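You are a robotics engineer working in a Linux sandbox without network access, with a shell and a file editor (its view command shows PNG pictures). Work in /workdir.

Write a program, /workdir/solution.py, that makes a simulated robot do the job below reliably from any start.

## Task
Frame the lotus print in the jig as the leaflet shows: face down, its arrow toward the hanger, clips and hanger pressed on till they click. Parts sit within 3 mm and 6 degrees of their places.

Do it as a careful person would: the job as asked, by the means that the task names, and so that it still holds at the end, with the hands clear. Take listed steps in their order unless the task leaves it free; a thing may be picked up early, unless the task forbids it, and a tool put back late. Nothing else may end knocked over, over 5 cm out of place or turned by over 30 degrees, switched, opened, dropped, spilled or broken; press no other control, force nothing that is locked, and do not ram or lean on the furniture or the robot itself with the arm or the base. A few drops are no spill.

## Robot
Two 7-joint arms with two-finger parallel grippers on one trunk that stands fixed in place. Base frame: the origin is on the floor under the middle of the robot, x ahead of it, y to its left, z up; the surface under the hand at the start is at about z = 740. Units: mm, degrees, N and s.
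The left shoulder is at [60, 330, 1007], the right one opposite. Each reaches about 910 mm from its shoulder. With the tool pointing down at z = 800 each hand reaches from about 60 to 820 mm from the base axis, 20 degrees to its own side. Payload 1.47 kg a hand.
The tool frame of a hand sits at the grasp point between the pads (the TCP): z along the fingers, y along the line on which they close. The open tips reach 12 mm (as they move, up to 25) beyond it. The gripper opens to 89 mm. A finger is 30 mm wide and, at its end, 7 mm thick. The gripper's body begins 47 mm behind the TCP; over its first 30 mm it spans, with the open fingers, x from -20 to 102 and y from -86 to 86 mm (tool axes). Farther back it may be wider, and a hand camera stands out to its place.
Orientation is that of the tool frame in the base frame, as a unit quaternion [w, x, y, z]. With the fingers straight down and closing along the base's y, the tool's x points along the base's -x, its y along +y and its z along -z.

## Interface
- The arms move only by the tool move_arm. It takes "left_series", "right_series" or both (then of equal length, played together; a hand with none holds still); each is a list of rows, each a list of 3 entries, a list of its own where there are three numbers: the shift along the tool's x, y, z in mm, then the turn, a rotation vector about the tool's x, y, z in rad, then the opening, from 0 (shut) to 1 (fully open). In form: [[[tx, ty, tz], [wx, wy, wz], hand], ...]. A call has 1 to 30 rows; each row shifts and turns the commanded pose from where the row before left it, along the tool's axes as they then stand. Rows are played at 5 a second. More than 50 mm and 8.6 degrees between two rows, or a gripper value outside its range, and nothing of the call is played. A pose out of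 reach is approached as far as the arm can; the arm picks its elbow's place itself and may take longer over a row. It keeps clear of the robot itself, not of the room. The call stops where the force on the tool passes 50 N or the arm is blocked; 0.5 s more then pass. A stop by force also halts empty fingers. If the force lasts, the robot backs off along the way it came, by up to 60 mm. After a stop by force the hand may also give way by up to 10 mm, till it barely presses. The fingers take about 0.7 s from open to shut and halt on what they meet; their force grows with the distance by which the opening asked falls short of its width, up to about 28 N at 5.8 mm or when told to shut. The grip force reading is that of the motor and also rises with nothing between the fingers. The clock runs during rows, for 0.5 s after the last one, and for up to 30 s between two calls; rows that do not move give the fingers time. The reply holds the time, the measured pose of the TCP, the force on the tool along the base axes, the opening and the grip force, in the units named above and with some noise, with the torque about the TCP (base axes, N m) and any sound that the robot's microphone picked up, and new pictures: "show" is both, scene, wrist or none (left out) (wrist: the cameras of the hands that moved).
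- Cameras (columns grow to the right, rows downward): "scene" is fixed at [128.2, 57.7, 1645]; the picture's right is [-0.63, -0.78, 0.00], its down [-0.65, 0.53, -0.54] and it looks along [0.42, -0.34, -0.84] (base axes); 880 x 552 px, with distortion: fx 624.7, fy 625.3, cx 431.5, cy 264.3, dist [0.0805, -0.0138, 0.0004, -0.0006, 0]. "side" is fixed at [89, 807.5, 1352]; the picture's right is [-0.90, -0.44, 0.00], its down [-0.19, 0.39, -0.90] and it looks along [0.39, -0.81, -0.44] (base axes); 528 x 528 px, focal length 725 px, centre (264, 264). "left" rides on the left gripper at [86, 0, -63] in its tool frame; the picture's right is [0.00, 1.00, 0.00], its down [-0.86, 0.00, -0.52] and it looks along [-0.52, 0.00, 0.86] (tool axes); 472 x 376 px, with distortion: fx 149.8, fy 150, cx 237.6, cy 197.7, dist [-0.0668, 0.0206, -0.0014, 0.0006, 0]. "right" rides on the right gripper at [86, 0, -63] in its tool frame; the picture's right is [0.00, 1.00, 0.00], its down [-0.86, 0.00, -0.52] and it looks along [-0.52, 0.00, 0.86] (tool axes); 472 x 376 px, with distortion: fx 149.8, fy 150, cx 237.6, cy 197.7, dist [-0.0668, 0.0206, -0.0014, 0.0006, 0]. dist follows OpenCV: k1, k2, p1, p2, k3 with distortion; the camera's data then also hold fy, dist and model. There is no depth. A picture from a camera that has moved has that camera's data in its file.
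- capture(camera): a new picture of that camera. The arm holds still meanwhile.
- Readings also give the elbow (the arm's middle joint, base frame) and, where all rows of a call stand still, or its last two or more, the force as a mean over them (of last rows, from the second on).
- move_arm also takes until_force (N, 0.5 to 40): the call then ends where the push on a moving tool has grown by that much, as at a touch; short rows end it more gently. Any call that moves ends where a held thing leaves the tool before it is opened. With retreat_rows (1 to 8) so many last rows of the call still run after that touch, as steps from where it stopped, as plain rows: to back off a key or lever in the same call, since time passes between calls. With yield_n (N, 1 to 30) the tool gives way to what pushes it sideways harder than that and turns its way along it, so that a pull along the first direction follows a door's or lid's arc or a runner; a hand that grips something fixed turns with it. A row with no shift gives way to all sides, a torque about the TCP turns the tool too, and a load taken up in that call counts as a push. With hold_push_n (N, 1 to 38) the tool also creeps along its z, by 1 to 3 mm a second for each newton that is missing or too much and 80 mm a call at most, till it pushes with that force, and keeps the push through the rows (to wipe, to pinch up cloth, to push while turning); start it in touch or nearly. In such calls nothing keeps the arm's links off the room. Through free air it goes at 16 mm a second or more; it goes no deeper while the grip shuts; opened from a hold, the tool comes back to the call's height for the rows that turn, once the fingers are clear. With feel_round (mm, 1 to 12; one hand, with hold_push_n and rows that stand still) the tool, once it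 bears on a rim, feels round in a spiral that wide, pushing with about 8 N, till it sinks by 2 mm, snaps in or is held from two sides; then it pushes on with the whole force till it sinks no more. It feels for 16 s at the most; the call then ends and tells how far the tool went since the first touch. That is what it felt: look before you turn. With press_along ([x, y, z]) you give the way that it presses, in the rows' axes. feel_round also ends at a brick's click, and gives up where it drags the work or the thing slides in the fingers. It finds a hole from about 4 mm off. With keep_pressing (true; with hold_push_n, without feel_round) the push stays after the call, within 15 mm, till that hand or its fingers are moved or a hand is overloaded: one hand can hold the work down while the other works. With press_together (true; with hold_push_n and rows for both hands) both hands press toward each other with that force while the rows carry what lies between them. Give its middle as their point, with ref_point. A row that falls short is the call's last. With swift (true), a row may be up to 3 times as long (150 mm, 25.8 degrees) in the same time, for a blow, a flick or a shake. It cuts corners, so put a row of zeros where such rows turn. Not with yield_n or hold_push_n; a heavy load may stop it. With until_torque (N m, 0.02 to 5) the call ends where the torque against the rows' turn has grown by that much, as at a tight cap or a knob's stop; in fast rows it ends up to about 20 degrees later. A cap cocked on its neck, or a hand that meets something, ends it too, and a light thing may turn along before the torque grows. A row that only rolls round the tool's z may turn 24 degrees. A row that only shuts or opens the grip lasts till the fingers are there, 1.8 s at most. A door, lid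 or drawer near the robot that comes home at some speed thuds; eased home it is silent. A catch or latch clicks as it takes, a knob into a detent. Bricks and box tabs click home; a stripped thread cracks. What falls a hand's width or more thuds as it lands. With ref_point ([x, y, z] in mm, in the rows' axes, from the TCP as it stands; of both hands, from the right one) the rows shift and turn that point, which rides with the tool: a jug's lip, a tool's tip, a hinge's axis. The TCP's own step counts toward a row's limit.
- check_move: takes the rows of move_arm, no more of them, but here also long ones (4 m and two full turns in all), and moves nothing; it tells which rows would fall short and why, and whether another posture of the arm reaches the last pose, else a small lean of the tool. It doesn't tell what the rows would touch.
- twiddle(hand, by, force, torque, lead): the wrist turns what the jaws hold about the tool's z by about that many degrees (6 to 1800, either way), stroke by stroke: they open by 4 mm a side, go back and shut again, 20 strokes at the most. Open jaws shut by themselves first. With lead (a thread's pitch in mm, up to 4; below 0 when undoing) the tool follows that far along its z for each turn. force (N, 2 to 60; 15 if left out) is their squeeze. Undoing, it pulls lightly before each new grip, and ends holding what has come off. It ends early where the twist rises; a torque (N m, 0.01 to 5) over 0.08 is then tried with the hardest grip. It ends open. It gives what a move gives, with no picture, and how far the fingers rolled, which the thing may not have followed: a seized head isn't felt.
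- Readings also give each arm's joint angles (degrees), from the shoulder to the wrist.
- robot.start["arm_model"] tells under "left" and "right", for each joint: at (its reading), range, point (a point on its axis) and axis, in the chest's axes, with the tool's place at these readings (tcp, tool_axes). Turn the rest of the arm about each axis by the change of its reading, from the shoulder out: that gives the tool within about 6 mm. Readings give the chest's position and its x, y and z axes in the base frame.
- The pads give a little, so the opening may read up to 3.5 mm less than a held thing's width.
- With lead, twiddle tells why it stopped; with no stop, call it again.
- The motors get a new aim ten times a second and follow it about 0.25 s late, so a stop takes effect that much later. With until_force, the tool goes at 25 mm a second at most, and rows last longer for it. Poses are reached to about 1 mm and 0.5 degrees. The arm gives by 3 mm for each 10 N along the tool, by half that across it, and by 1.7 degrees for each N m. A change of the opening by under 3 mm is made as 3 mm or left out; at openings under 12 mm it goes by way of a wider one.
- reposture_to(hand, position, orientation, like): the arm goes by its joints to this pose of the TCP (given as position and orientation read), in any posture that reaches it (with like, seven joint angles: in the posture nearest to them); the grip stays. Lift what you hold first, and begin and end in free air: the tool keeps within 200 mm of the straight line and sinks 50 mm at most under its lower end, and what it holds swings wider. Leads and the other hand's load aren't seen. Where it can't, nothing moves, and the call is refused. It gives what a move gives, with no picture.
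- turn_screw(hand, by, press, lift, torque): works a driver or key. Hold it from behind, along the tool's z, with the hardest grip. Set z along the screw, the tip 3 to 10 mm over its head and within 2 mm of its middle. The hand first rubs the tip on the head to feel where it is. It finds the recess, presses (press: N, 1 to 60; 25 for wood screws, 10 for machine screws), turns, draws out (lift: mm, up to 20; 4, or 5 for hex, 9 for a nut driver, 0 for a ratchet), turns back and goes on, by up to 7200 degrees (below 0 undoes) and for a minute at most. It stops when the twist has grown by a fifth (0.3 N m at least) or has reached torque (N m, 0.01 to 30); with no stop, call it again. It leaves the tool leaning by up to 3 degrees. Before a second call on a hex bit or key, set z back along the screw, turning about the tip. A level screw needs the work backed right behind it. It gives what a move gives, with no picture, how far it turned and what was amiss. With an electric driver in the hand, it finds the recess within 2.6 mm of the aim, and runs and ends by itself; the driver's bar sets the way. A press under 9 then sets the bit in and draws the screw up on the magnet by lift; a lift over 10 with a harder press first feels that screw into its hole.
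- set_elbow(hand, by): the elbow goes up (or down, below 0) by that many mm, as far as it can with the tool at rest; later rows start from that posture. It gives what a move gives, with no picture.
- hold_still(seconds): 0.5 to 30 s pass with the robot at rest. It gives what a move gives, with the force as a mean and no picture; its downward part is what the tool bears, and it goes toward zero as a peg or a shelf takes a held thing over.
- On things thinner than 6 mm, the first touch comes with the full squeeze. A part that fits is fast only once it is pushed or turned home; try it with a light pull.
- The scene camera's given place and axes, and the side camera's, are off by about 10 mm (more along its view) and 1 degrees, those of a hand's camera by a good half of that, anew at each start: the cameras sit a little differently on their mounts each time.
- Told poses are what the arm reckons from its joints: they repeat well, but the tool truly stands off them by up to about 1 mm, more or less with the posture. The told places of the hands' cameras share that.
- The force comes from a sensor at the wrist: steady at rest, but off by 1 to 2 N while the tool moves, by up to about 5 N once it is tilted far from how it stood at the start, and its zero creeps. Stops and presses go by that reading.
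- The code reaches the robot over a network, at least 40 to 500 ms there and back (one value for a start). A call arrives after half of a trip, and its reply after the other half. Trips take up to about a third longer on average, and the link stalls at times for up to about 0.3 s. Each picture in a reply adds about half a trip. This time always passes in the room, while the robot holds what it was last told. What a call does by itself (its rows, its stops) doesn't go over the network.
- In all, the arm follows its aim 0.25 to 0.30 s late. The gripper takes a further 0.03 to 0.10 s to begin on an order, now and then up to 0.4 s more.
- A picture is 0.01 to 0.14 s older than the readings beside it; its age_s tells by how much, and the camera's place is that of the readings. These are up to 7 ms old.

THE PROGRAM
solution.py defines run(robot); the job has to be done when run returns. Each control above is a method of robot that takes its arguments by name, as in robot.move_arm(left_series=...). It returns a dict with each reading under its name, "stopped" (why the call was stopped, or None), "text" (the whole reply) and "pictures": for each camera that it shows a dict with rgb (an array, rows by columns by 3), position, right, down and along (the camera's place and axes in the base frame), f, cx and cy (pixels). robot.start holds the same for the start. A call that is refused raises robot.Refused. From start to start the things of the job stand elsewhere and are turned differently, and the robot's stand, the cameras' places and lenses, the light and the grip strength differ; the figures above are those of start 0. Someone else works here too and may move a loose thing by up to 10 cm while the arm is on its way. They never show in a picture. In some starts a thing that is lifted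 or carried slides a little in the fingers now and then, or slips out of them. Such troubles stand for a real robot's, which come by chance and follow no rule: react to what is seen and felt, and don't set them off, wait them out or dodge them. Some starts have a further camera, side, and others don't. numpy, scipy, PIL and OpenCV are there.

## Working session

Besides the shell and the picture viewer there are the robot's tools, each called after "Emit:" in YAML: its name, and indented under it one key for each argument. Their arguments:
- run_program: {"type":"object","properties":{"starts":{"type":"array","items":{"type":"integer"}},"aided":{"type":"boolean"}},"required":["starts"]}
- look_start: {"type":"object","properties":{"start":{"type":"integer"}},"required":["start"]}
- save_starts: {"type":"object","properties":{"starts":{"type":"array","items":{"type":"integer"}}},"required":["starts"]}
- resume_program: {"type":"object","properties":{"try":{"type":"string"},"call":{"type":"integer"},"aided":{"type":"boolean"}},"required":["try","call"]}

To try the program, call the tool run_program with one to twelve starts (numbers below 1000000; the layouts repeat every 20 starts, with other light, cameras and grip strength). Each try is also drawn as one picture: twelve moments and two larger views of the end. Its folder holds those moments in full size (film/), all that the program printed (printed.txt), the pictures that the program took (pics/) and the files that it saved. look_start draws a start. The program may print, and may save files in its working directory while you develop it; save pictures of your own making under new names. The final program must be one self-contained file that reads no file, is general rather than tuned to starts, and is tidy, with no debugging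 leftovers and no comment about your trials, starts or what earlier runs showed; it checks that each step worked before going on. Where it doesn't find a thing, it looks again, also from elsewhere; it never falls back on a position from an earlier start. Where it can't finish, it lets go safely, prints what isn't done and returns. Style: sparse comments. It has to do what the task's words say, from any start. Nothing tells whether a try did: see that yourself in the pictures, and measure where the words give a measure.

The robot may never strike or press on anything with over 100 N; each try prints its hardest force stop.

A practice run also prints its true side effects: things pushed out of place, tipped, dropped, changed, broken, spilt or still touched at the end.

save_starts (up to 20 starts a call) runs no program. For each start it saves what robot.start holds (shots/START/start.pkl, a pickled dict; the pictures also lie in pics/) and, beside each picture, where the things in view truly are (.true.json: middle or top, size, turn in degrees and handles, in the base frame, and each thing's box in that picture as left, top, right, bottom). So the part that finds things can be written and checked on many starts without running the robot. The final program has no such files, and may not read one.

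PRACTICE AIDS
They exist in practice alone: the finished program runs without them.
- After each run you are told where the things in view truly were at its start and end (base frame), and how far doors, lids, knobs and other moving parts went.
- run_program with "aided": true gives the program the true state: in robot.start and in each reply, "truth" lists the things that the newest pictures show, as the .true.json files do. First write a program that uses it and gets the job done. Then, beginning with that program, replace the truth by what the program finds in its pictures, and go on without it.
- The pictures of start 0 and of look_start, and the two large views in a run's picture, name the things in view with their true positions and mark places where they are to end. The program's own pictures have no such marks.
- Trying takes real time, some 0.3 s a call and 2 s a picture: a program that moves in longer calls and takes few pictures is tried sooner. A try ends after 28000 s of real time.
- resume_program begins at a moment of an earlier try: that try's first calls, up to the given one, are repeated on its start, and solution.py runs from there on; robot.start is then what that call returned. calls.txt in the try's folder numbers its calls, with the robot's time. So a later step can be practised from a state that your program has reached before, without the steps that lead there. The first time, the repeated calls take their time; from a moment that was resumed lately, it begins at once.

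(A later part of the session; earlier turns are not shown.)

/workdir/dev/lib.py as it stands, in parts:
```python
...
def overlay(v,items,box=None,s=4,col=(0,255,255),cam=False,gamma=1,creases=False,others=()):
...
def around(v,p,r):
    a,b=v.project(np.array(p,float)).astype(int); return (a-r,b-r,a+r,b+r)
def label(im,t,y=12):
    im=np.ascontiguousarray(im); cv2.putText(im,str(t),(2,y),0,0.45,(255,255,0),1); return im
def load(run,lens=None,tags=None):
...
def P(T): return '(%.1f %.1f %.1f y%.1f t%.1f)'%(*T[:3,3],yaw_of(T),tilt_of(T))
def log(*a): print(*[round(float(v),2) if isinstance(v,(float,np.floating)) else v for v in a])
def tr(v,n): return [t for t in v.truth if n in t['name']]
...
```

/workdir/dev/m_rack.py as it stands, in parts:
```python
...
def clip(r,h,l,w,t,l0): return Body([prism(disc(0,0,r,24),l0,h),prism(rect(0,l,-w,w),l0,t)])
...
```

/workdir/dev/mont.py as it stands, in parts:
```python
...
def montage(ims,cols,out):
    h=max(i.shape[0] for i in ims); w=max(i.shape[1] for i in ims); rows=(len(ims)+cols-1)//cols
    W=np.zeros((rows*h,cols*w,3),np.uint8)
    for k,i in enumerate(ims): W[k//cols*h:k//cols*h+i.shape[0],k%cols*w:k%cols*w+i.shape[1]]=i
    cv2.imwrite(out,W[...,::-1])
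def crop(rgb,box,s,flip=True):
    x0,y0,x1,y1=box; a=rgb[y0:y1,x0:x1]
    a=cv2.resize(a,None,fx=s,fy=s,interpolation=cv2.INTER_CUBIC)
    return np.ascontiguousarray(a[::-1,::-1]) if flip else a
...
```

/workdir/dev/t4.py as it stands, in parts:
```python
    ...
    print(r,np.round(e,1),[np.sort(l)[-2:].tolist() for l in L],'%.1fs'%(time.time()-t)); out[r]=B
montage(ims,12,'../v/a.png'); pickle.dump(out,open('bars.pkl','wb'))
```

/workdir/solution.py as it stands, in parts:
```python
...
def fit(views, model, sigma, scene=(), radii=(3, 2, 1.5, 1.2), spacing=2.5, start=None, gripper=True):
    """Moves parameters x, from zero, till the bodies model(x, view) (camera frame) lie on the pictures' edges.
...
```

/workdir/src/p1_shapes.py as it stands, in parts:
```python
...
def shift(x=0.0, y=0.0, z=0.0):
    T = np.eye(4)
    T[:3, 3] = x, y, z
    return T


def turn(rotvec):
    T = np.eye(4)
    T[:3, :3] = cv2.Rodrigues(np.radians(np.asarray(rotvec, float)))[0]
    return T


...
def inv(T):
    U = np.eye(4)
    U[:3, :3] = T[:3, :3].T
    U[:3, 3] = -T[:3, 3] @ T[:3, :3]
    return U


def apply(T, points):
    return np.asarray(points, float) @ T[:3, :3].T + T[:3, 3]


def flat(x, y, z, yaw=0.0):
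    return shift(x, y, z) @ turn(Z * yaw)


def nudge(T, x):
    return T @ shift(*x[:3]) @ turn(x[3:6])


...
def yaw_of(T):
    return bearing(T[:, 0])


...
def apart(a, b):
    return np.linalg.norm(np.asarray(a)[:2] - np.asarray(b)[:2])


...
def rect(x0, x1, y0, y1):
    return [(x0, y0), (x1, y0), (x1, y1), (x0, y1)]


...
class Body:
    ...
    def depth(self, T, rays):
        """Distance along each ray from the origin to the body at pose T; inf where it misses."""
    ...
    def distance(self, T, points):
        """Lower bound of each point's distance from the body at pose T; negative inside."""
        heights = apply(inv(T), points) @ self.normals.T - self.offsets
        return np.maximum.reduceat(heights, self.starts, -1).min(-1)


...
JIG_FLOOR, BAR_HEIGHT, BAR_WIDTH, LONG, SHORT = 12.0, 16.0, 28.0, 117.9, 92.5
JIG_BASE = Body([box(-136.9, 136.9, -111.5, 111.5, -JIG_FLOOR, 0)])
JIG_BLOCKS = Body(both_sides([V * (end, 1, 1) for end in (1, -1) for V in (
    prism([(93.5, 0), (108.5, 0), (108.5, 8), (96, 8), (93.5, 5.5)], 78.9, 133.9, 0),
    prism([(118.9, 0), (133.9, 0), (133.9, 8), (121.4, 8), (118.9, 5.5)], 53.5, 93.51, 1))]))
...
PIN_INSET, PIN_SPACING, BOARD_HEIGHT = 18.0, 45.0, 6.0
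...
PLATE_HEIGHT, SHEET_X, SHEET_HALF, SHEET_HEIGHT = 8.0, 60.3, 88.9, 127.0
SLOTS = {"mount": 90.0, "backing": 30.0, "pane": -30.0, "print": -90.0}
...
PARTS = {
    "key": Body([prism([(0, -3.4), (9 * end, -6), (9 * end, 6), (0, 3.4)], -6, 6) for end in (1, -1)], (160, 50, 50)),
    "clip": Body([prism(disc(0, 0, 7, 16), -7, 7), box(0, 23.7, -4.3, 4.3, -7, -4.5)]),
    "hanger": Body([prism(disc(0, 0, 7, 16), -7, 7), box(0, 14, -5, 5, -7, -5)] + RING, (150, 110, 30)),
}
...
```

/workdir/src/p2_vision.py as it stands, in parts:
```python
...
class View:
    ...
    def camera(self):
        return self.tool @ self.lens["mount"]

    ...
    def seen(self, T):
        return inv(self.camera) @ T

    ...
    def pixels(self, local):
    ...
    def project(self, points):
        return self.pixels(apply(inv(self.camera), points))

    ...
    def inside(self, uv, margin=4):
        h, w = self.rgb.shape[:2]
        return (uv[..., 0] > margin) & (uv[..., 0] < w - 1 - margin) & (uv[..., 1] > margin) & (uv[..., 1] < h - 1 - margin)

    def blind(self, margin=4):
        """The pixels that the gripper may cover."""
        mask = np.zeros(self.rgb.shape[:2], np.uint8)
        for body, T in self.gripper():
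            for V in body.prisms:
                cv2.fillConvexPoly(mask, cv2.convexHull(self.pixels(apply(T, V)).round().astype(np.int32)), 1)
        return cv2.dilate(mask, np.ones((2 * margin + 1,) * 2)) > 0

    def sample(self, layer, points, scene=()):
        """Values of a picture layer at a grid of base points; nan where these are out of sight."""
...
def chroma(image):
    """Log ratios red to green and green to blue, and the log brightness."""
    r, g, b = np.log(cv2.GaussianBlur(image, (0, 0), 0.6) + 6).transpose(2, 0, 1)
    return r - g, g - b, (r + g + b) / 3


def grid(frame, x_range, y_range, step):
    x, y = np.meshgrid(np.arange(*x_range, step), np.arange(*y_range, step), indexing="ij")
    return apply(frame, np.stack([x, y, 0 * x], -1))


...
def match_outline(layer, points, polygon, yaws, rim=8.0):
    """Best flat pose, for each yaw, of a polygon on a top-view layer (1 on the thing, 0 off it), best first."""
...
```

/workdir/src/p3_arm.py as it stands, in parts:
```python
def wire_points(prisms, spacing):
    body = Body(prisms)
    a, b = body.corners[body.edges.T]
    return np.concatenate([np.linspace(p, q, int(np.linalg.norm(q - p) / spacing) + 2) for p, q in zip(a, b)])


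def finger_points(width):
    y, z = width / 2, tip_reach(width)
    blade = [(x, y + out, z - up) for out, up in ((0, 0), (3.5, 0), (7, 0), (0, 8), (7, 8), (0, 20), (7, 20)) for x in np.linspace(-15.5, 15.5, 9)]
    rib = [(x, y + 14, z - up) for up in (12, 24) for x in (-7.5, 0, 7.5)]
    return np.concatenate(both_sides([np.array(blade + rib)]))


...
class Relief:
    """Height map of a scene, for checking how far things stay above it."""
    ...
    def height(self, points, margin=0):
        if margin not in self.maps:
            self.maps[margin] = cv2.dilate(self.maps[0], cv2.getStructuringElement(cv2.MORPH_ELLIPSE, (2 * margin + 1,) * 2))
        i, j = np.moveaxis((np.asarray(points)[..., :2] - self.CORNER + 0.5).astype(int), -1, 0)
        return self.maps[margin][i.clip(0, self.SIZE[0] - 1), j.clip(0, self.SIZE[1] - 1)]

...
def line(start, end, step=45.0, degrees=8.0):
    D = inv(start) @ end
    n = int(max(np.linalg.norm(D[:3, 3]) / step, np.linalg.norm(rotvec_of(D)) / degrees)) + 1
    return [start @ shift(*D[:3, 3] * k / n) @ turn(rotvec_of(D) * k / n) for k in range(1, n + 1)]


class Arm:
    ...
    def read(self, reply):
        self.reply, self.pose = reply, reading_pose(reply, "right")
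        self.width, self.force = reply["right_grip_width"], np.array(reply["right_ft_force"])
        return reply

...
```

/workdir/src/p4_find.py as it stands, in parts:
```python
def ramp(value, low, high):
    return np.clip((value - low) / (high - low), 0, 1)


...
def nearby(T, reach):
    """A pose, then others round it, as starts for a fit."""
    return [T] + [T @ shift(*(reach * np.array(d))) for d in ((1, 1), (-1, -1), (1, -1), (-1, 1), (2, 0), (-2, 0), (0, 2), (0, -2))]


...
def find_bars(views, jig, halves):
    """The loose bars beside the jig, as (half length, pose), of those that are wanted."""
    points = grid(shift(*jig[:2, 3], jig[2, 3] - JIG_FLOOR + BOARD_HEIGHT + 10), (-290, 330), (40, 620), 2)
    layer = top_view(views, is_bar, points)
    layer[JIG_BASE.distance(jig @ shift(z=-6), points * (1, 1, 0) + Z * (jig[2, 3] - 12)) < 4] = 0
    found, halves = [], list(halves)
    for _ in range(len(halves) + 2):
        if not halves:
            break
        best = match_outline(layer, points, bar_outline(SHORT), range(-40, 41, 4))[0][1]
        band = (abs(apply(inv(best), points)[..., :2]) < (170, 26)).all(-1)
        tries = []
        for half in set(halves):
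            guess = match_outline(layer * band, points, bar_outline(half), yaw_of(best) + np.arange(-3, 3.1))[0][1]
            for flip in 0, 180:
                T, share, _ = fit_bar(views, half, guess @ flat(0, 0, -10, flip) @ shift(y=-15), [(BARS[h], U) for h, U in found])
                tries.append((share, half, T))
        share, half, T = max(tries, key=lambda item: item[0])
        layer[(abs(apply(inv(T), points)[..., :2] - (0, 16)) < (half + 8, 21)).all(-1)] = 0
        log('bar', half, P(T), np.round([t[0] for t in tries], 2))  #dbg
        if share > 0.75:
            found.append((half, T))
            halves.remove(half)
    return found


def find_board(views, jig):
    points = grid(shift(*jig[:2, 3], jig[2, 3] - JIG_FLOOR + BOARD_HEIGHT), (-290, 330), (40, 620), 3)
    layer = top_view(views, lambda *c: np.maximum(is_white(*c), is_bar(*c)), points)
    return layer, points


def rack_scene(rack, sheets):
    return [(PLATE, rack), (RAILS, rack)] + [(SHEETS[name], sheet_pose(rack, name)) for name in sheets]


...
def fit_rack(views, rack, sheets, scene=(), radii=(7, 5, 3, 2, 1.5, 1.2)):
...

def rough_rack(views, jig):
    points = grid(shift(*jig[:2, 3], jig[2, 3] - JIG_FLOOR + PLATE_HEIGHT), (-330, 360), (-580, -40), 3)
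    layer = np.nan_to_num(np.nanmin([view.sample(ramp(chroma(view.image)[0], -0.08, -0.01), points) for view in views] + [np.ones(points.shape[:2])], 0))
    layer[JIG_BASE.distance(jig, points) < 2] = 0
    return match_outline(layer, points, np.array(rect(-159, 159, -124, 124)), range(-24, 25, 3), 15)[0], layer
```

View /workdir/v/a.png

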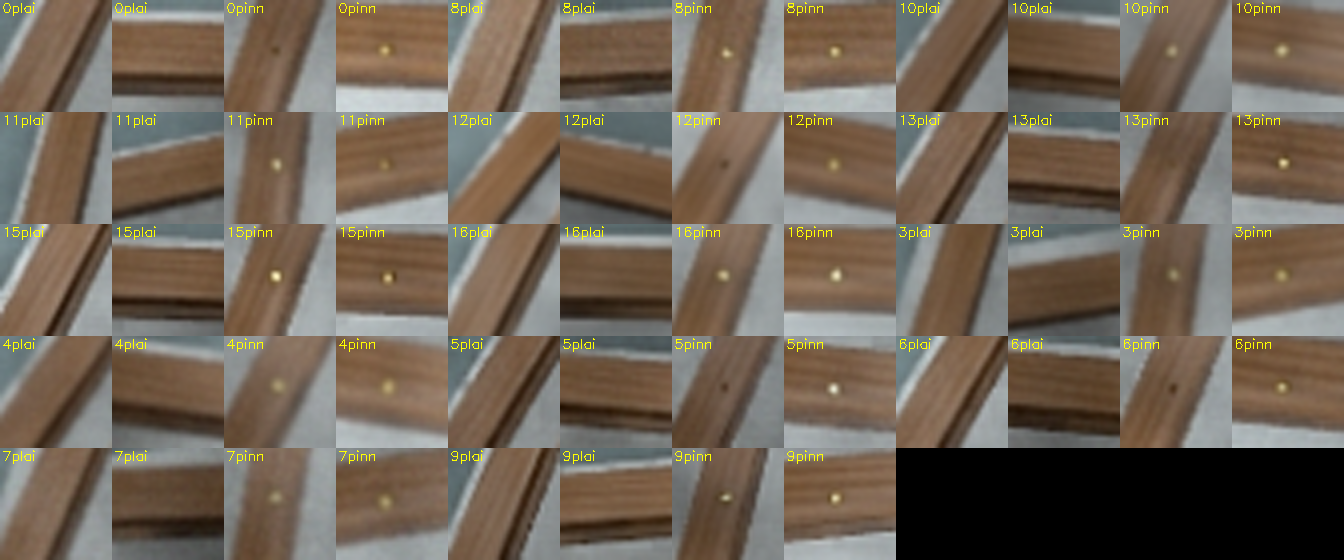

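```bash
cd /workdir && python3 - <<'E'
p='/workdir/src/p4_find.py'; s=open(p).read()
s=s.replace("share, half, T = max(tries, key=lambda item: item[0])","share, half, T = max(tries, key=lambda item: item[0] + 0.06 * (item[1] == LONG))")
a=s.index("def find_board"); b=s.index("def rack_scene")
s=s[:a]+'''def pin_contrast(views, T):
    """How much the middle of a short bar stands out from its grain."""
    points = grid(T @ shift(0, PIN_INSET, BAR_HEIGHT + 3.5), (-14, 14.5), (-2.5, 3), 1)
    contrast = []
    for view in views:
        patch = view.sample(view.image, points)
        contrast.append(np.linalg.norm(patch - np.median(patch, 0), axis=2)[11:18].max())
    return np.nansum(contrast) / max(np.isfinite(contrast).sum(), 1)


'''+s[b:]
a=s.index("def rough_rack")
s=s[:a]+'''def find_rack(views, jig, sheets):
    points = grid(shift(*jig[:2, 3], jig[2, 3] - JIG_FLOOR + PLATE_HEIGHT), (-330, 360), (-600, -40), 3)
    layers = [view.sample(ramp(chroma(view.image)[0], -0.09, -0.03), points) for view in views]
    layer = np.nan_to_num(np.fmin.reduce(layers), nan=0.3)
    layer[JIG_BASE.distance(jig, points) < 2] = 0
    outline = np.array(rect(-159, 159, -124, 124))
    best = match_outline(layer, points, outline, range(-30, 31, 3), 15)[0][1]
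    for start in nearby(best, 6):
        rack, share, _ = fit_rack(views, start, sheets)
        log('rack', P(start), P(rack), share)  #dbg
        if share > 0.6:
            return rack
    return None
'''
open(p,'w').write(s)
E
cd dev; cat > t5.py <<'E'
from lib import *
cal=pickle.load(open('cal2.pkl','rb')); bars=pickle.load(open('bars.pkl','rb')); out={}; ims=[]
for r,(lens,jig) in cal.items():
    V=load(r,lens,['bars']); print(r,[round(pin_contrast(V,T)) for h,T in sorted(bars[r],key=lambda b:b[1][1,3]) if h==SHORT])
    V=load(r,lens,['over','rack0']); t=time.time()
    rack=find_rack(V,jig,list(SLOTS))
    V=load(r,lens,['rack0','lane','arrow','front'])
    rack2,sh,n=fit_rack(V,rack,list(SLOTS),radii=(3,2,1.5,1.2)); m,p=(np.array(tr(V[0],n)[0]['centre']) for n in('mount','print'))
    print('    ',P(rack2),'%.2f'%sh,(rack2-rack)[:3,3],apply(inv(rack2),(m+p)/2),'%.1fs'%(time.time()-t)); out[r]=rack2
pickle.dump(out,open('rack.pkl','wb'))
E
OMP_NUM_THREADS=1 python3 t5.py
```

```text
006_start0 [4, 58]
rack (558.7 -510.1 748.9 y0.0 t0.0) (559.2 -514.5 750.1 y0.1 t0.0) 0.87
     (558.5 -515.1 749.6 y0.1 t0.1) 0.72 [-0.63 -0.55 -0.46] [59.51 -1.52 61.32] 0.5s
006_start8 [11, 116]
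rack (558.1 -614.1 748.9 y0.0 t0.0) (558.4 -614.3 748.2 y0.2 t0.0) 0.76
     (557.9 -615.0 749.5 y0.2 t0.0) 0.71 [-0.57 -0.71  1.36] [60.16 -1.69 61.46] 0.5s
007_start10 [3, 94]
rack (507.7 -460.2 748.4 y0.0 t0.0) (507.7 -464.0 749.2 y0.1 t0.0) 0.88
     (507.3 -465.1 748.9 y0.0 t0.0) 0.70 [-0.38 -1.11 -0.3 ] [60.67 -1.85 62.09] 0.5s
007_start11 [5, 71]
rack (559.1 -460.7 748.7 y0.0 t0.0) (559.0 -465.2 749.6 y0.1 t0.0) 0.84
     (558.1 -465.6 749.1 y0.0 t0.0) 0.67 [-0.92 -0.36 -0.54] [59.92 -1.4  61.89] 0.5s
007_start12 [3, 62]
rack (489.8 -507.0 748.4 y0.0 t0.0) (490.9 -512.0 749.5 y-0.5 t0.0) 0.77
     (490.8 -512.8 749.0 y-0.5 t0.0) 0.71 [-0.1 -0.8 -0.5] [61.31 -1.61 62.  ] 0.5s
007_start13 [5, 89]
rack (456.7 -511.1 748.9 y0.0 t0.0) (456.5 -514.6 750.1 y0.1 t0.0) 0.81
     (456.4 -515.4 749.9 y0.0 t0.0) 0.71 [-0.14 -0.8  -0.18] [61.64 -1.63 61.12] 0.5s
007_start15 [4, 146]
rack (508.8 -460.4 749.1 y0.0 t0.0) (508.7 -465.0 748.9 y0.0 t0.0) 0.75
     (508.3 -465.2 749.4 y0.0 t0.0) 0.82 [-0.43 -0.2   0.46] [59.79 -1.8  61.57] 0.5s
007_start16 [4, 134]
rack (607.8 -508.8 749.3 y0.0 t0.0) (608.1 -513.2 750.0 y0.1 t0.0) 0.8
     (607.9 -513.9 749.7 y-0.0 t0.0) 0.72 [-0.22 -0.75 -0.31] [60.12 -3.06 61.25] 0.5s
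007_start3 [4, 72]
rack (531.0 -458.9 749.1 y0.0 t0.0) (531.1 -462.5 750.1 y-2.3 t0.0) 0.85
     (530.8 -463.3 749.3 y-2.2 t0.1) 0.68 [-0.28 -0.85 -0.77] [59.89 -2.33 61.59] 0.5s
007_start4 [3, 62]
rack (508.6 -460.2 749.0 y0.0 t0.0) (508.8 -464.7 750.5 y0.1 t0.0) 0.83
     (508.3 -465.2 749.2 y0.1 t0.0) 0.66 [-0.44 -0.48 -1.25] [59.68 -1.89 61.75] 0.5s
007_start5 [5, 112]
rack (557.9 -509.9 748.6 y0.0 t0.0) (557.8 -514.0 749.4 y-0.0 t0.0) 0.81
     (557.5 -514.9 749.2 y-0.0 t0.1) 0.76 [-0.32 -0.97 -0.14] [60.58 -2.07 61.73] 0.5s
007_start6 [6, 76]
rack (557.8 -459.4 748.4 y0.0 t0.0) (558.3 -463.1 748.1 y0.1 t0.0) 0.78
     (558.0 -464.3 749.2 y-0.0 t0.1) 0.64 [-0.36 -1.24  1.09] [60.11 -2.68 61.75] 0.5s
007_start7 [4, 66]
rack (508.3 -459.8 748.3 y0.0 t0.0) (508.4 -463.7 749.1 y0.0 t0.0) 0.84
     (508.1 -464.4 748.9 y0.0 t0.1) 0.68 [-0.31 -0.69 -0.18] [59.99 -2.59 62.02] 0.5s
007_start9 [5, 120]
rack (449.8 -581.0 748.9 y-3.0 t0.0) (450.9 -581.7 749.5 y-3.1 t0.0) 0.83
     (450.5 -582.4 749.2 y-3.2 t0.0) 0.76 [-0.4  -0.71 -0.33] [59.74 -1.28 61.79] 0.5s
```

```bash
cd /workdir && cat >> src/p4_find.py <<'E'


LOOKS = {
    "key": lambda a, b, light: ramp(a - 0.6 * np.maximum(b, 0), 0.15, 0.45),
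    "clip": lambda a, b, light: ramp(-light, -4.8, -4.45) * ramp(a, -0.25, -0.15) * ramp(-a, -0.25, -0.12) * ramp(-b, -0.3, -0.15),
    "hanger": lambda a, b, light: ramp(b - 0.6 * a, 0.25, 0.55),
}
E
cd dev; cat > t6.py <<'E'
from lib import *
cal=pickle.load(open('cal2.pkl','rb')); ims=[]
for r,(lens,jig) in list(cal.items())[1::2]:
    V=load(r,lens,['close'])
    for v in V[::2]:
        kind=v.tag.split()[1]; c=eval(v.tag[v.tag.index('['):]); bx=around(v,c,30)
        if min(bx)<0: continue
        a=overlay(v,[],bx,2); m=crop((LOOKS[kind](*chroma(v.image))*255).astype(np.uint8)[...,None].repeat(3,2),bx,2)
        ims+=[label(a,r[9:]+' %d'%v.n),m]
montage(ims,12,'../v/a.png')
E
OMP_NUM_THREADS=1 python3 t6.py
```

```text
(no output)
```

View /workdir/v/a.png

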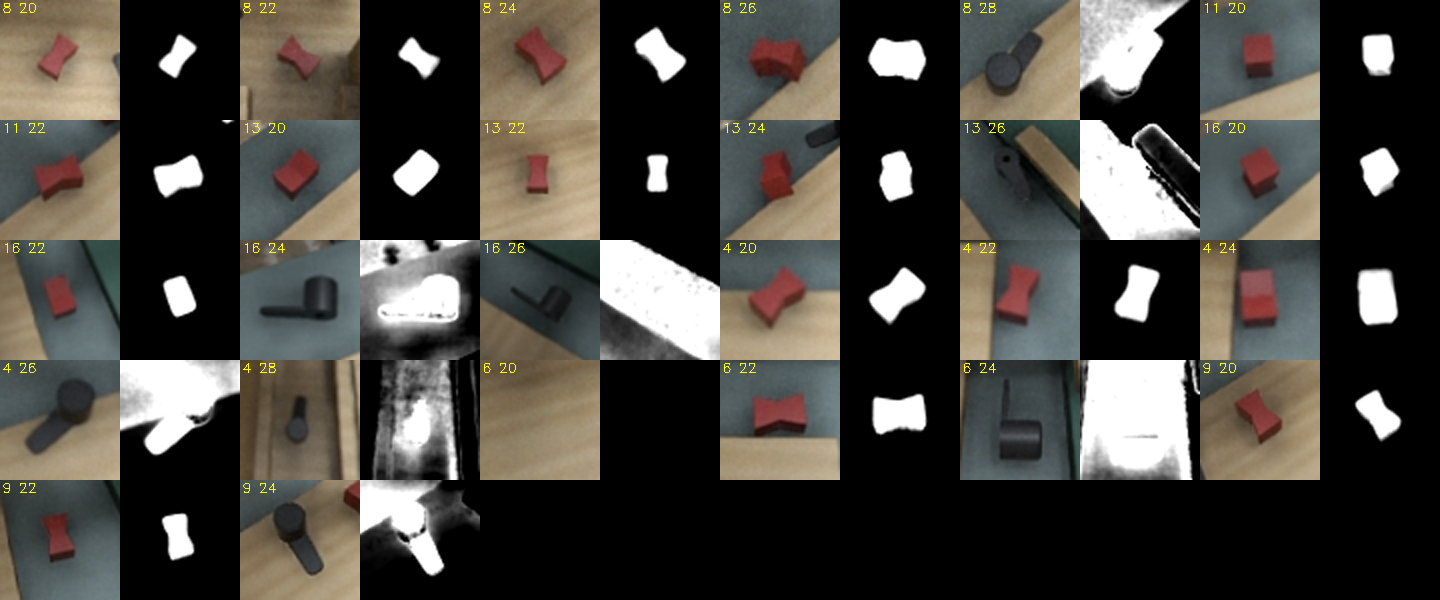

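```bash
cd /workdir/dev; cat > t7.py <<'E'
from lib import *
import matplotlib; matplotlib.use('Agg'); import matplotlib.pyplot as plt
cal=pickle.load(open('cal2.pkl','rb')); F=[];B=[]
for r,(lens,jig) in cal.items():
    for v in load(r,lens,['close clip']):
        c=np.array(eval(v.tag[v.tag.index('['):])); t=min(tr(v,'clip'),key=lambda t:apart(t['centre'],c))
        if apart(t['centre'],c)>2: continue
        f=np.dstack(chroma(v.image)); u,w=v.project(c).astype(int)
        if not(30<u<440 and 30<w<345): continue
        p=f[w-30:w+30,u-30:u+30]; yy,xx=np.mgrid[-30:30,-30:30]; rr=np.hypot(xx,yy); ok=~v.blind()[w-30:w+30,u-30:u+30]
        q=p[rr<14]; q=q[np.argsort(q[:,2])[:90]]; F.append(q[::4]); B.append(p[(rr>25)&ok][::25])
F=np.concatenate(F);B=np.concatenate(B)
fig,ax=plt.subplots(1,3,figsize=(15,5))
for a,(i,j) in zip(ax,((0,1),(0,2),(1,2))): a.plot(B[:,i],B[:,j],'b.',ms=2); a.plot(F[:,i],F[:,j],'r.',ms=2); a.grid()
plt.tight_layout(); plt.savefig('../v/a.png',dpi=80)
E
OMP_NUM_THREADS=1 python3 t7.py
```

```text
Traceback (most recent call last):
  File "/workdir/dev/t7.py", line 2, in <module>
    import matplotlib; matplotlib.use('Agg'); import matplotlib.pyplot as plt
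    ^^^^^^^^^^^^^^^^^
ModuleNotFoundError: No module named 'matplotlib'
```

```bash
cd /workdir/dev; cat >> lib.py <<'E'
def scatter(sets,xr,yr,n=420,step=(0.2,0.2)):
    im=np.full((n,n,3),255,np.uint8); px=lambda x:int((x-xr[0])/(xr[1]-xr[0])*n); py=lambda y:int(n-(y-yr[0])/(yr[1]-yr[0])*n)
    for x in np.arange(xr[0],xr[1],step[0]): cv2.line(im,(px(x),0),(px(x),n),(220,)*3); cv2.putText(im,'%.3g'%round(x,3),(px(x),n-3),0,0.35,(0,0,0))
    for y in np.arange(yr[0],yr[1],step[1]): cv2.line(im,(0,py(y)),(n,py(y)),(220,)*3); cv2.putText(im,'%.3g'%round(y,3),(0,py(y)),0,0.35,(0,0,0))
    for Q,col in sets:
        for x,y in Q:
            if 0<=px(x)<n and 0<=py(y)<n: im[py(y),px(x)]=col
    return im
E
sed -i '/matplotlib/d;/^fig/d;/^for a,(i/d;/^plt/d' t7.py; cat >> t7.py <<'E'
R=[(-.6,.6),(-.4,.8),(2.8,5.4)]
montage([scatter([(B[:,[i,j]],(0,0,255)),(F[:,[i,j]],(255,0,0))],R[i],R[j]) for i,j in((0,1),(0,2),(1,2))],3,'../v/a.png')
E
OMP_NUM_THREADS=1 python3 t7.py
```

```text
(no output)
```

View /workdir/v/a.png

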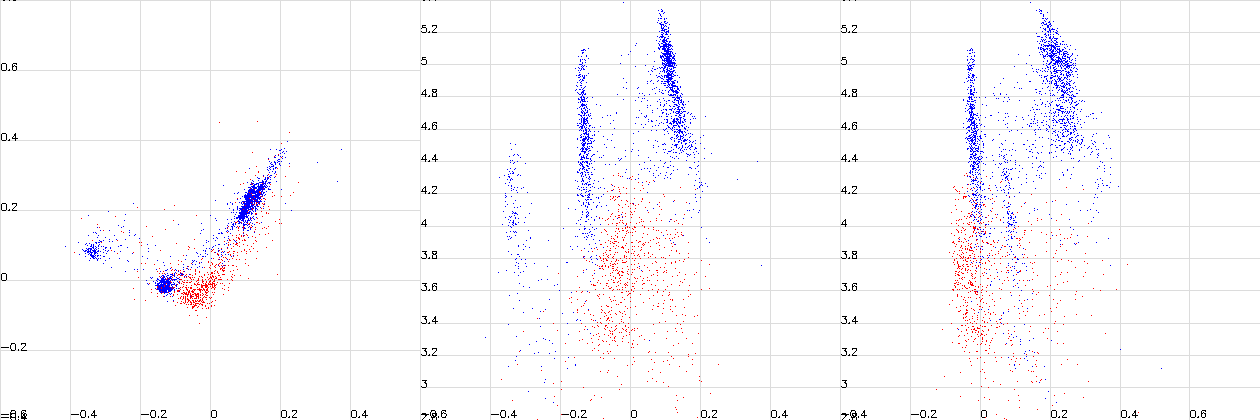

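```bash
cd /workdir && python3 - <<'E'
p='/workdir/src/p4_find.py'; s=open(p).read()
a=s.index("LOOKS = {")
s=s[:a]+'''def is_clip(a, b, light):
    darker = cv2.morphologyEx(light, cv2.MORPH_BLACKHAT, np.ones((31, 31)))
    return ramp(darker, 0.12, 0.4) * ramp(-light, -4.75, -4.35) * ramp(a, -0.15, -0.1) * ramp(-a - b, -0.5, -0.25)


LOOKS = {"key": lambda a, b, light: ramp(a - 0.6 * np.maximum(b, 0), 0.15, 0.45), "clip": is_clip,
         "hanger": lambda a, b, light: ramp(b - 0.6 * a, 0.3, 0.6) * ramp(b - 1.8 * a, -0.05, 0.1)}
'''
open(p,'w').write(s)
E
cd dev; cat > t6.py <<'E'
from lib import *
cal=pickle.load(open('cal2.pkl','rb')); ims=[]
for r,(lens,jig) in list(cal.items()):
    V=load(r,lens,['close clip'])
    for v in V[::2]:
        kind=v.tag.split()[1]; c=eval(v.tag[v.tag.index('['):]); bx=around(v,c,30)
        if min(bx)<0: continue
        a=overlay(v,[],bx,2); m=crop((LOOKS[kind](*chroma(v.image))*255).astype(np.uint8)[...,None].repeat(3,2),bx,2)
        ims+=[label(a,r[9:]+' %d'%v.n),m]
montage(ims,12,'../v/a.png')
E
OMP_NUM_THREADS=1 python3 t6.py
```

```text
(no output)
```

View /workdir/v/a.png

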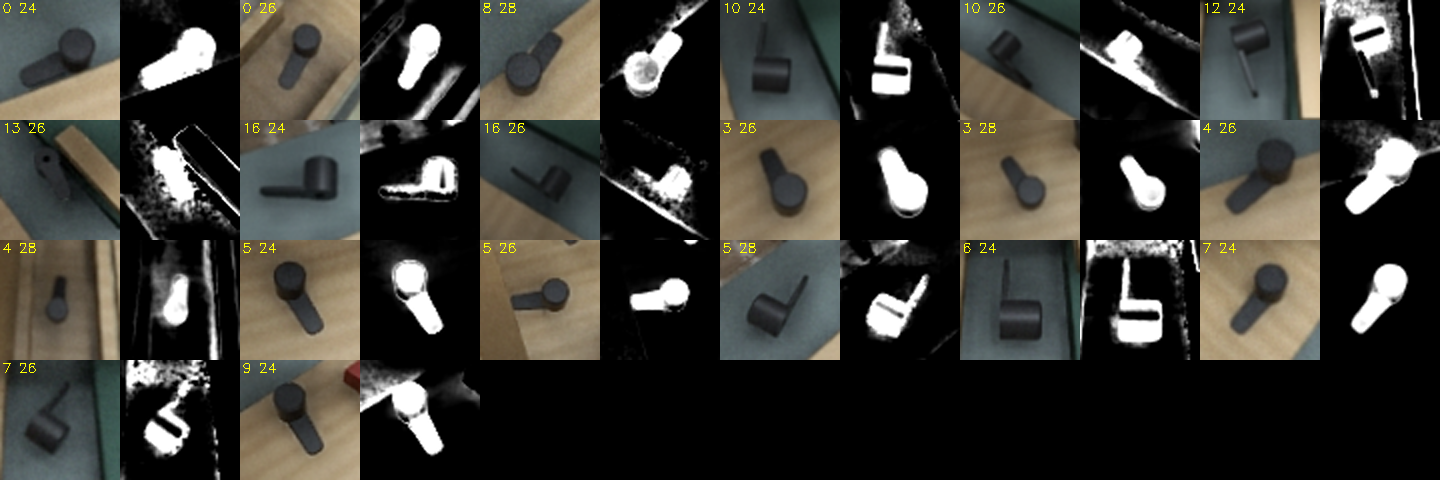

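```bash
cd /workdir && cat >> src/p4_find.py <<'E'


def part_middle(kind):
    return np.array([{"key": 0.0, "clip": 5.0, "hanger": 8.0}[kind], 0.0, 0.0])


def spot_parts(views, kind, points, scene):
    """Places on the ground points where the views agree on this kind's colour, as (strength, point), best first."""
    layers = []
    for view in views:
        weight = np.linalg.norm(points - view.camera[:3, 3], axis=-1) ** -1.5 * 200 ** 1.5
        layers.append((view.sample(LOOKS[kind](*chroma(view.image)), points, scene), weight))
    total = sum(np.nan_to_num(layer) * weight for layer, weight in layers)
    layer = (total / (0.15 + sum(np.isfinite(layer) * weight for layer, weight in layers))).astype(np.float32)
    step = np.linalg.norm(points[1, 0, :2] - points[0, 0, :2])
    layer = cv2.GaussianBlur(layer, (0, 0), 3 / step) - 0.6 * cv2.GaussianBlur(layer, (0, 0), 12 / step)
    found = []
    while len(found) < 8 and layer.max() > 0.15:
        at = np.unravel_index(layer.argmax(), layer.shape)
        found.append((float(layer[at]), points[at]))
        layer[np.linalg.norm((points - points[at])[..., :2], axis=-1) < (13 if kind == "key" else 19)] = 0
    return found


def attitudes(kind):
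    """The ways in which a small part may lie, as (rotation, how unusual that is)."""
    if kind == "key":
        level, tipped = [(0, 0), (90, 0), (0, 90)], [(0, 25), (0, 55), (30, 0), (60, 0), (90, 25), (90, 55)]
    else:
        level = [(0, 0), (180, 0), (90, 0), (-90, 0)]
        tipped = [(0, 22), (0, -22), (180, 35), (180, -25), (0, -75), (0, 75)]
        tipped += [(side * roll, pitch) for side in (1, -1) for roll, pitch in ((90, 28), (90, -28), (45, 0), (135, 0))]
    return [(turn(Z * yaw) @ turn(Y * pitch) @ turn(X * roll), odd)
            for odd, ways in ((0, level), (1, tipped)) for roll, pitch in ways
            for yaw in range(0, 180 if kind == "key" and not odd else 360, 20 if odd else 12)]


class Patch:
    """The piece of a picture round a point, as evidence per pixel for a small part of one kind."""

    def __init__(self, view, kind, point, scene):
        self.view, self.body = view, PARTS[kind]
        distance = np.linalg.norm(point - view.camera[:3, 3])
        self.size = int(np.ptp(view.project(point + 26 * np.r_[np.eye(3), -np.eye(3)]), axis=0).max()) + 1
        self.slack = self.size // 4
        self.corner = view.project(point).round() - self.size // 2
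        uv = self.corner + np.stack(np.meshgrid(*[np.arange(-self.slack, self.size + self.slack)] * 2), -1)
        a, b, light = chroma(view.image)
        feature = {"key": a, "clip": -light, "hanger": b}[kind]
        slope = np.array(np.gradient(feature))
        slope /= np.sqrt((slope ** 2).sum(0) + 0.05 ** 2)
        layer = 2 * LOOKS[kind](a, b, light) - 1 - 3 * (np.gradient(slope[0], axis=0) + np.gradient(slope[1], axis=1))
        layer = cv2.remap(np.where(view.blind(2), 0, layer).astype(np.float32), *uv.astype(np.float32).transpose(2, 0, 1), cv2.INTER_NEAREST)
        rays = view.rays(uv[::2, ::2])
        hidden = np.min([body.depth(view.seen(T), rays) for body, T in scene] + [np.full(len(rays), np.inf)], 0) < distance - 10
        hidden = cv2.resize(hidden.reshape(len(uv[::2]), -1).astype(np.uint8), layer.shape, interpolation=cv2.INTER_NEAREST)
        self.layer = layer * (cv2.dilate(hidden, np.ones((3, 3))) == 0)
        self.to_camera = inv(view.camera)

    def silhouette(self, T):
        mask = np.zeros((3 * self.size,) * 2, np.uint8)
        uv = (((self.view.pixels(apply(self.to_camera @ T, self.body.corners)) - self.corner) * 3 + 1) * 8).astype(np.int32)
        for corners in np.split(uv, np.cumsum([len(V) for V in self.body.prisms])[:-1]):
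            cv2.fillConvexPoly(mask, cv2.convexHull(corners), 255, shift=3)
        return cv2.resize(mask, (self.size,) * 2, interpolation=cv2.INTER_AREA).astype(np.float32) / 255

    def evidence(self, T):
        """Evidence for pose T, and the most that its size allows."""
        mask = self.silhouette(T)
        return np.array([(mask * self.layer[self.slack:-self.slack, self.slack:-self.slack]).sum(), mask.sum()])


def find_part(views, kind, point, scene, ground):
    """Pose of a small part near a point, and how sure that is (about 1 and up for a real one)."""
    views = [view for view in views if view.inside(view.project(point), 10)]
    patches = [Patch(view, kind, point, scene) for view in views]
    if not patches:
        return None, 0.0
    across = np.arange(-11, 11.1)
    shifts = np.array(list(itertools.product(across, across, (-4.5, -1.5, 1.5, 4.5)))).reshape(len(across), -1, 3)
    moved = [(view.project(point + shifts) - view.project(point) + patch.slack).astype(np.float32) for view, patch in zip(views, patches)]
    tries = []
    for R, odd in attitudes(kind):
        T = shift(*point) @ R @ shift(*-part_middle(kind))
        score = sum(cv2.remap(cv2.matchTemplate(patch.layer, patch.silhouette(T), cv2.TM_CCORR), uv[..., 0], uv[..., 1], cv2.INTER_LINEAR)
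                    for patch, uv in zip(patches, moved))
        tries.append((score.max() * (1 - 0.05 * odd), odd, shift(*shifts.reshape(-1, 3)[score.argmax()]) @ T))
    tries.sort(key=lambda item: -item[0])
    results = []
    for _, odd, T in tries[:4] + [item for item in tries[4:] if not item[1]][:4]:
        for spread in (10, 10), (0.01, 8 if kind != "key" and abs(T[2, 2]) < 0.5 else 0.01):
            U = fit_lying(views, kind, T, scene, spread)
            evidence, area = sum(patch.evidence(U) for patch in patches)
            points = apply(U, WIRES[kind])
            gap = min((points[:, 2] - ground.height(points, 1)).min(), 8)
            usual = not odd and spread[0] < 1
            results.append((evidence * (1 + 0.06 * usual - 0.03 * np.clip(gap - 2, 0, 6)), evidence / max(area, 1), U))
            if odd:
                break
    _, sure, T = max(results, key=lambda item: item[0])
    return T, sure


def fit_lying(views, kind, T, scene, spread):
    """Edge fit of a small part that turns freely about the vertical, and by the spreads about its level axes."""
    level = flat(*T[:3, 3], yaw_of(T))

    def place(x):
        return nudge(level, x) @ inv(level) @ T

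    x, _, _ = fit(views, lambda x, view: [(PARTS[kind], view.seen(place(x)))], [3, 3, 3, *spread, 12], scene, (3, 2, 1.5), 2)
    return place(x)
E
python3 - <<'E'
p='/workdir/src/p3_arm.py'; s=open(p).read()
s=s.replace("def finger_points(width):","WIRES = {kind: wire_points(body.prisms, 3) for kind, body in PARTS.items()}\n\n\ndef finger_points(width):")
open(p,'w').write(s)
E
cd dev; cat > t8.py <<'E'
from lib import *
cal=pickle.load(open('cal2.pkl','rb')); racks=pickle.load(open('rack.pkl','rb')); ims=[]
for r,(lens,jig) in list(cal.items())[int(sys.argv[1]):int(sys.argv[2])]:
    V=load(r,lens,['close']); rack=racks[r]; scene=[(JIG_BASE,jig),(JIG_BLOCKS,jig)]+rack_scene(rack,['mount','backing','print']); ground=Relief(scene[:4],jig[2,3]-12)
    for a,b in zip(V[::2],V[1::2]):
        kind=a.tag.split()[1]; c=np.array(eval(a.tag[a.tag.index('['):])); t=min(tr(a,kind),key=lambda t:apart(t['centre'],c)); t0=time.time()
        T,sure=find_part([a,b],kind,c+np.random.randn(3)*2,scene,ground)
        W=apply(T,WIRES[kind])
        print(r[9:],a.n,kind,'truth',t['yaw'],t['tilt'],'got',P(T),'xz %.2f'%T[2,0],'sure %.2f'%sure,'dc',((W.max(0)+W.min(0))/2-t['centre']).round(1),'%.1fs'%(time.time()-t0))
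        for v in a,b: ims.append(label(overlay(v,[(PARTS[kind],T)],around(v,c,27),3),r[9:]+' %d'%v.n))
montage(ims,10,'../v/a.png')
E
OMP_NUM_THREADS=1 python3 t8.py 0 6
```

```text
0 20 key truth 87.0 0 got (516.4 -514.8 754.2 y87.0 t0.0) xz 0.00 sure 1.30 dc [0.4 0.2 0.2] 0.4s
0 22 key truth -122.0 90 got (478.7 -372.4 751.5 y-106.3 t90.0) xz -1.00 sure 1.31 dc [ 0.7 -0.4  2.5] 0.6s
0 24 clip truth -176.0 0 got (389.8 -436.2 748.0 y-85.8 t0.0) xz 0.00 sure 1.36 dc [-0.2 -0.7  1. ] 0.8s
0 26 clip truth -78.0 0 got (553.0 -578.0 756.1 y11.6 t0.0) xz 0.00 sure 1.52 dc [ 0.6 -0.9  1.1] 0.6s
8 20 key truth -34.0 0 got (483.1 -588.7 755.3 y146.8 t0.0) xz 0.00 sure 1.38 dc [0.1 0.3 1.3] 0.4s
8 22 key truth 51.0 0 got (533.0 -612.9 754.9 y50.5 t0.0) xz 0.00 sure 1.26 dc [0.  0.1 0.9] 0.4s
8 24 key truth 178.0 0 got (451.3 -629.0 756.1 y178.4 t0.0) xz 0.00 sure 1.20 dc [ 0.3 -0.   2.1] 0.4s
8 26 key truth 34.0 30 got (389.3 -634.2 750.2 y47.0 t90.0) xz 0.00 sure 1.28 dc [ 0.3 -0.2  0.2] 0.4s
8 28 clip truth 11.0 0 got (406.2 -579.1 755.6 y100.9 t0.0) xz -0.00 sure 1.18 dc [ 0.2 -0.5  0.6] 0.7s
10 20 key truth 6.0 0 got (405.6 -416.3 754.8 y-174.0 t0.0) xz 0.00 sure 1.20 dc [-0.4 -0.3  0.8] 0.4s
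10 22 key truth 0.0 0 got (372.8 -459.2 755.2 y179.2 t0.0) xz 0.00 sure 1.28 dc [-0.2 -0.2  1.2] 0.5s
10 24 clip truth -24.0 90 got (483.9 -322.3 747.7 y155.6 t90.0) xz -0.02 sure 1.07 dc [-0.7 -4.3  1.7] 0.6s
10 26 clip truth -9.0 90 got (543.2 -326.9 746.8 y-11.7 t90.0) xz -0.09 sure 1.65 dc [-1.6 -0.7  0.8] 0.5s
11 20 key truth -14.0 90 got (384.7 -482.5 750.8 y68.1 t90.0) xz -1.00 sure 1.31 dc [ 0.7 -0.5  1.8] 0.5s
11 22 key truth -109.0 0 got (400.0 -529.4 755.3 y70.2 t0.0) xz -0.00 sure 1.30 dc [-0.  -0.4  1.3] 0.4s
12 20 key truth -16.0 90 got (534.0 -377.8 747.3 y163.7 t90.0) xz 0.00 sure 1.45 dc [ 0.  -0.8  1.3] 0.4s
12 22 key truth -147.0 0 got (442.6 -454.2 754.8 y33.1 t0.0) xz -0.00 sure 1.29 dc [-0.4 -0.2  0.8] 0.4s
12 24 clip truth 21.0 90 got (392.9 -366.1 746.4 y18.2 t89.7) xz 0.09 sure 0.87 dc [-1.1 -3.1  0.4] 0.8s
13 20 key truth 97.0 90 got (280.9 -585.6 748.1 y96.0 t90.0) xz 0.00 sure 1.33 dc [-1.1  0.4  2.1] 0.4s
13 22 key truth -21.0 0 got (380.8 -496.2 755.7 y158.7 t0.0) xz 0.00 sure 1.40 dc [-1.2 -0.2  1.7] 0.4s
13 24 key truth 141.0 36 got (289.7 -478.2 751.2 y142.5 t35.1) xz -0.52 sure 1.45 dc [-1.3 -0.2  1.2] 0.4s
13 26 clip truth 77.0 180 got (542.2 -357.5 750.1 y-5.4 t38.0) xz 0.09 sure 1.12 dc [-0.3  2.5  3.1] 0.6s
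```

View /workdir/v/a.png

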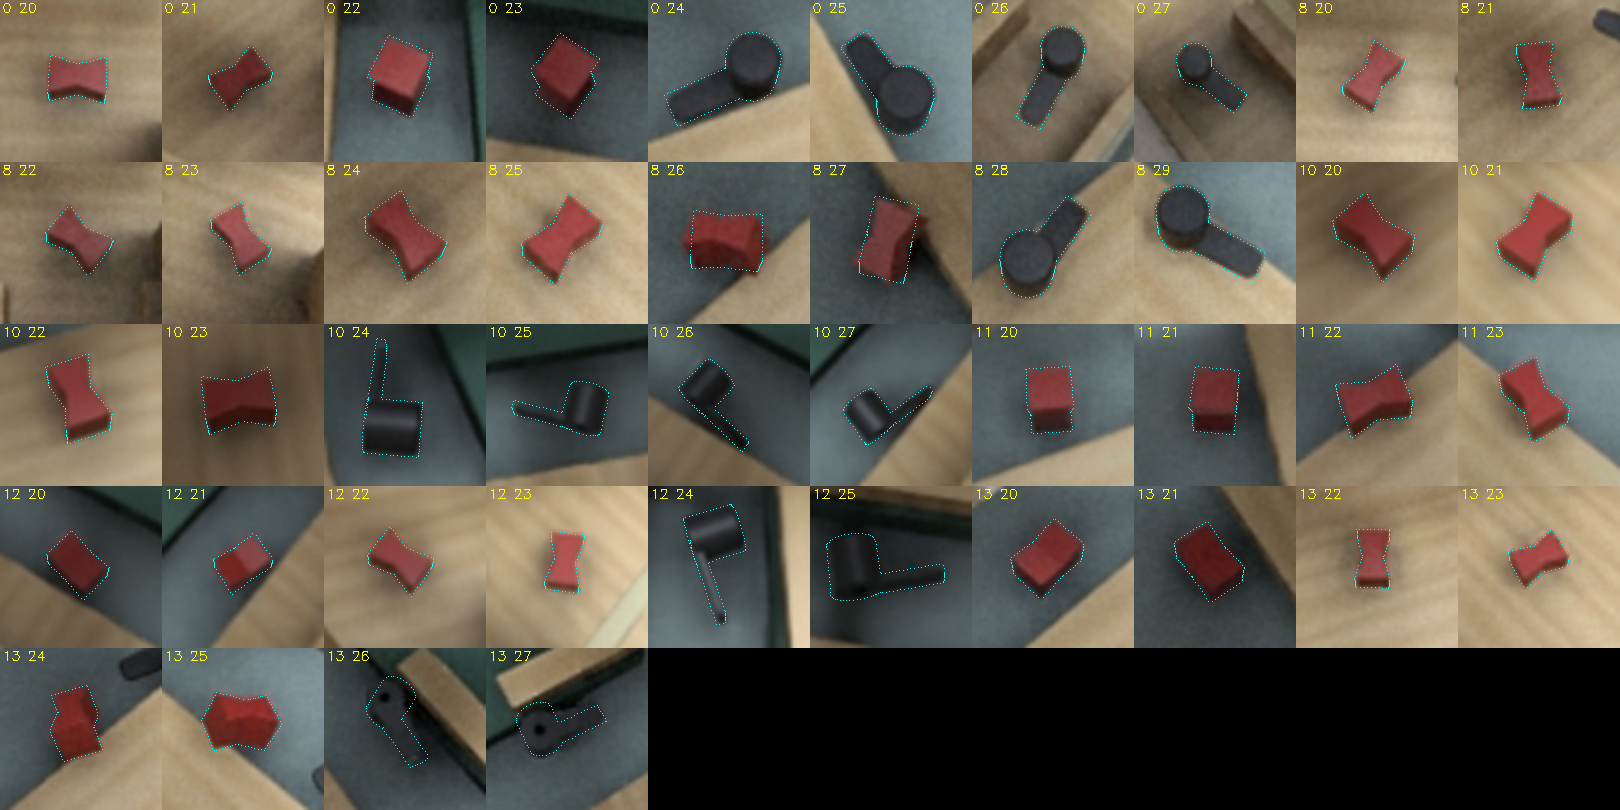

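```bash
cd /workdir && python3 - <<'E'
p='/workdir/src/p4_find.py'; s=open(p).read()
s=s.replace("level, tipped = [(0, 0), (90, 0), (0, 90)], [(0, 25), (0, 55), (30, 0), (60, 0), (90, 25), (90, 55)]","level = [(0, 0), (90, 0), (0, 90)]\n        tipped = [(30, 0), (60, 0)] + [(roll, 25) for roll in range(0, 180, 30)] + [(roll, 55) for roll in range(0, 180, 45)]")
s=s.replace("1 + 0.06 * usual - 0.03 * np.clip(gap - 2, 0, 6)","1 + 0.03 * usual - 0.03 * np.clip(gap - 1.5, 0, 6)").replace("(1 - 0.05 * odd)","(1 - 0.01 * odd)")
s=s.replace("for _, odd, T in tries[:4] + [item for item in tries[4:] if not item[1]][:4]:","for _, odd, T in [item for item in tries if item[1]][:5] + [item for item in tries if not item[1]][:4]:")
open(p,'w').write(s)
E
cd dev; OMP_NUM_THREADS=1 python3 t8.py 0 6 | grep -E "^(8 26|13 2[46])";OMP_NUM_THREADS=1 python3 t8.py 0 14 | awk '{print $1,$2,$3,$5,$6,$11,$12,$14,$16}' | paste - - -;  OMP_NUM_THREADS=1 python3 t8.py 6 14 >/dev/null
```

```text
8 26 key truth 34.0 30 got (389.3 -634.1 749.3 y-145.4 t36.3) xz -0.49 sure 1.25 dc [ 0.3 -0.1 -0.7] 0.5s
13 24 key truth 141.0 36 got (289.8 -478.2 751.3 y142.1 t144.2) xz -0.52 sure 1.45 dc [-1.2 -0.2  1.3] 0.5s
13 26 clip truth 77.0 180 got (542.3 -357.4 749.9 y-6.3 t37.1) xz 0.12 sure 1.12 dc [-0.1  2.4  2.9] 0.5s
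0 20 key 87.0 0 y87.2 t0.0) 0.00 1.29	0 22 key -122.0 90 y-167.3 t90.0) -1.00 1.30	0 24 clip -176.0 0 y-85.8 t0.0) 0.00 1.36
0 26 clip -78.0 0 y11.6 t0.0) 0.00 1.53	8 20 key -34.0 0 y146.8 t0.0) 0.00 1.39	8 22 key 51.0 0 y50.7 t0.0) 0.00 1.26
8 24 key 178.0 0 y-1.3 t0.0) -0.00 1.20	8 26 key 34.0 30 y-145.3 t36.4) -0.49 1.25	8 28 clip 11.0 0 y100.9 t0.0) -0.00 1.18
10 20 key 6.0 0 y6.4 t0.0) -0.00 1.20	10 22 key 0.0 0 y179.2 t0.0) 0.00 1.28	10 24 clip -24.0 90 y155.6 t90.0) -0.03 1.07
10 26 clip -9.0 90 y-10.1 t100.3) -0.31 1.50	11 20 key -14.0 90 y85.0 t90.0) -1.00 1.31	11 22 key -109.0 0 y70.3 t0.0) -0.00 1.30
12 20 key -16.0 90 y163.7 t90.0) 0.00 1.45	12 22 key -147.0 0 y33.3 t0.0) -0.00 1.29	12 24 clip 21.0 90 y18.3 t89.8) 0.09 0.87
13 20 key 97.0 90 y95.8 t90.0) 0.00 1.33	13 22 key -21.0 0 y158.7 t0.0) 0.00 1.40	13 24 key 141.0 36 y142.1 t144.2) -0.52 1.45
13 26 clip 77.0 180 y-6.7 t38.8) 0.15 1.12	15 20 key 46.0 0 y46.8 t0.0) -0.00 1.25	15 22 key -36.0 35 y144.7 t143.1) -0.54 1.40
16 20 key -11.0 90 y137.9 t90.0) -1.00 1.24	16 22 key -180.0 90 y-179.9 t85.2) 0.06 1.45	16 24 clip 66.0 90 y-112.9 t89.7) 0.08 1.09
16 26 clip -4.0 90 y176.8 t89.8) -0.14 1.39	3 20 key 169.0 90 y169.4 t90.0) 0.00 1.22	3 22 key -87.0 0 y92.3 t0.0) -0.00 1.20
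3 24 key -21.0 0 y159.3 t0.0) 0.00 1.32	3 26 clip 75.0 0 y165.3 t0.0) 0.00 1.23	3 28 clip 105.0 0 y-164.5 t0.0) -0.00 1.41
4 20 key 135.0 0 y134.5 t0.0) 0.00 1.17	4 22 key -16.0 0 y165.0 t0.0) 0.00 1.22	4 24 key -175.0 90 y3.9 t90.0) -0.00 1.24
4 26 clip -156.0 0 y-66.1 t0.0) -0.00 1.25	4 28 clip 84.0 0 y174.8 t0.0) -0.00 1.50	5 20 key -179.0 0 y-178.8 t0.0) 0.00 1.35
5 22 key -78.0 90 y101.0 t90.0) 0.00 1.29	5 24 clip -80.0 0 y9.7 t0.0) 0.00 1.27	5 26 clip 167.0 0 y-102.6 t0.0) 0.00 1.22
5 28 clip 112.0 90 y112.2 t89.8) -0.07 1.37	6 20 key -1.0 0 y58.7 t23.2) -0.08 -1.02	6 22 key -85.0 0 y94.2 t0.0) 0.00 1.26
6 24 clip -1.0 90 y179.1 t89.9) -0.23 0.94	7 20 key 148.0 90 y142.7 t90.0) -1.00 1.24	7 22 key -79.0 0 y101.4 t0.0) -0.00 1.21
7 24 clip -90.0 0 y-106.3 t90.1) 0.08 -0.28	7 26 clip -36.0 90 y144.7 t90.0) -0.02 0.84	9 20 key -3.0 0 y-3.6 t0.0) -0.00 1.29
9 22 key 173.0 0 y172.6 t0.0) 0.00 1.46	9 24 clip -99.0 0 y-8.9 t0.0) -0.00 1.20	
```

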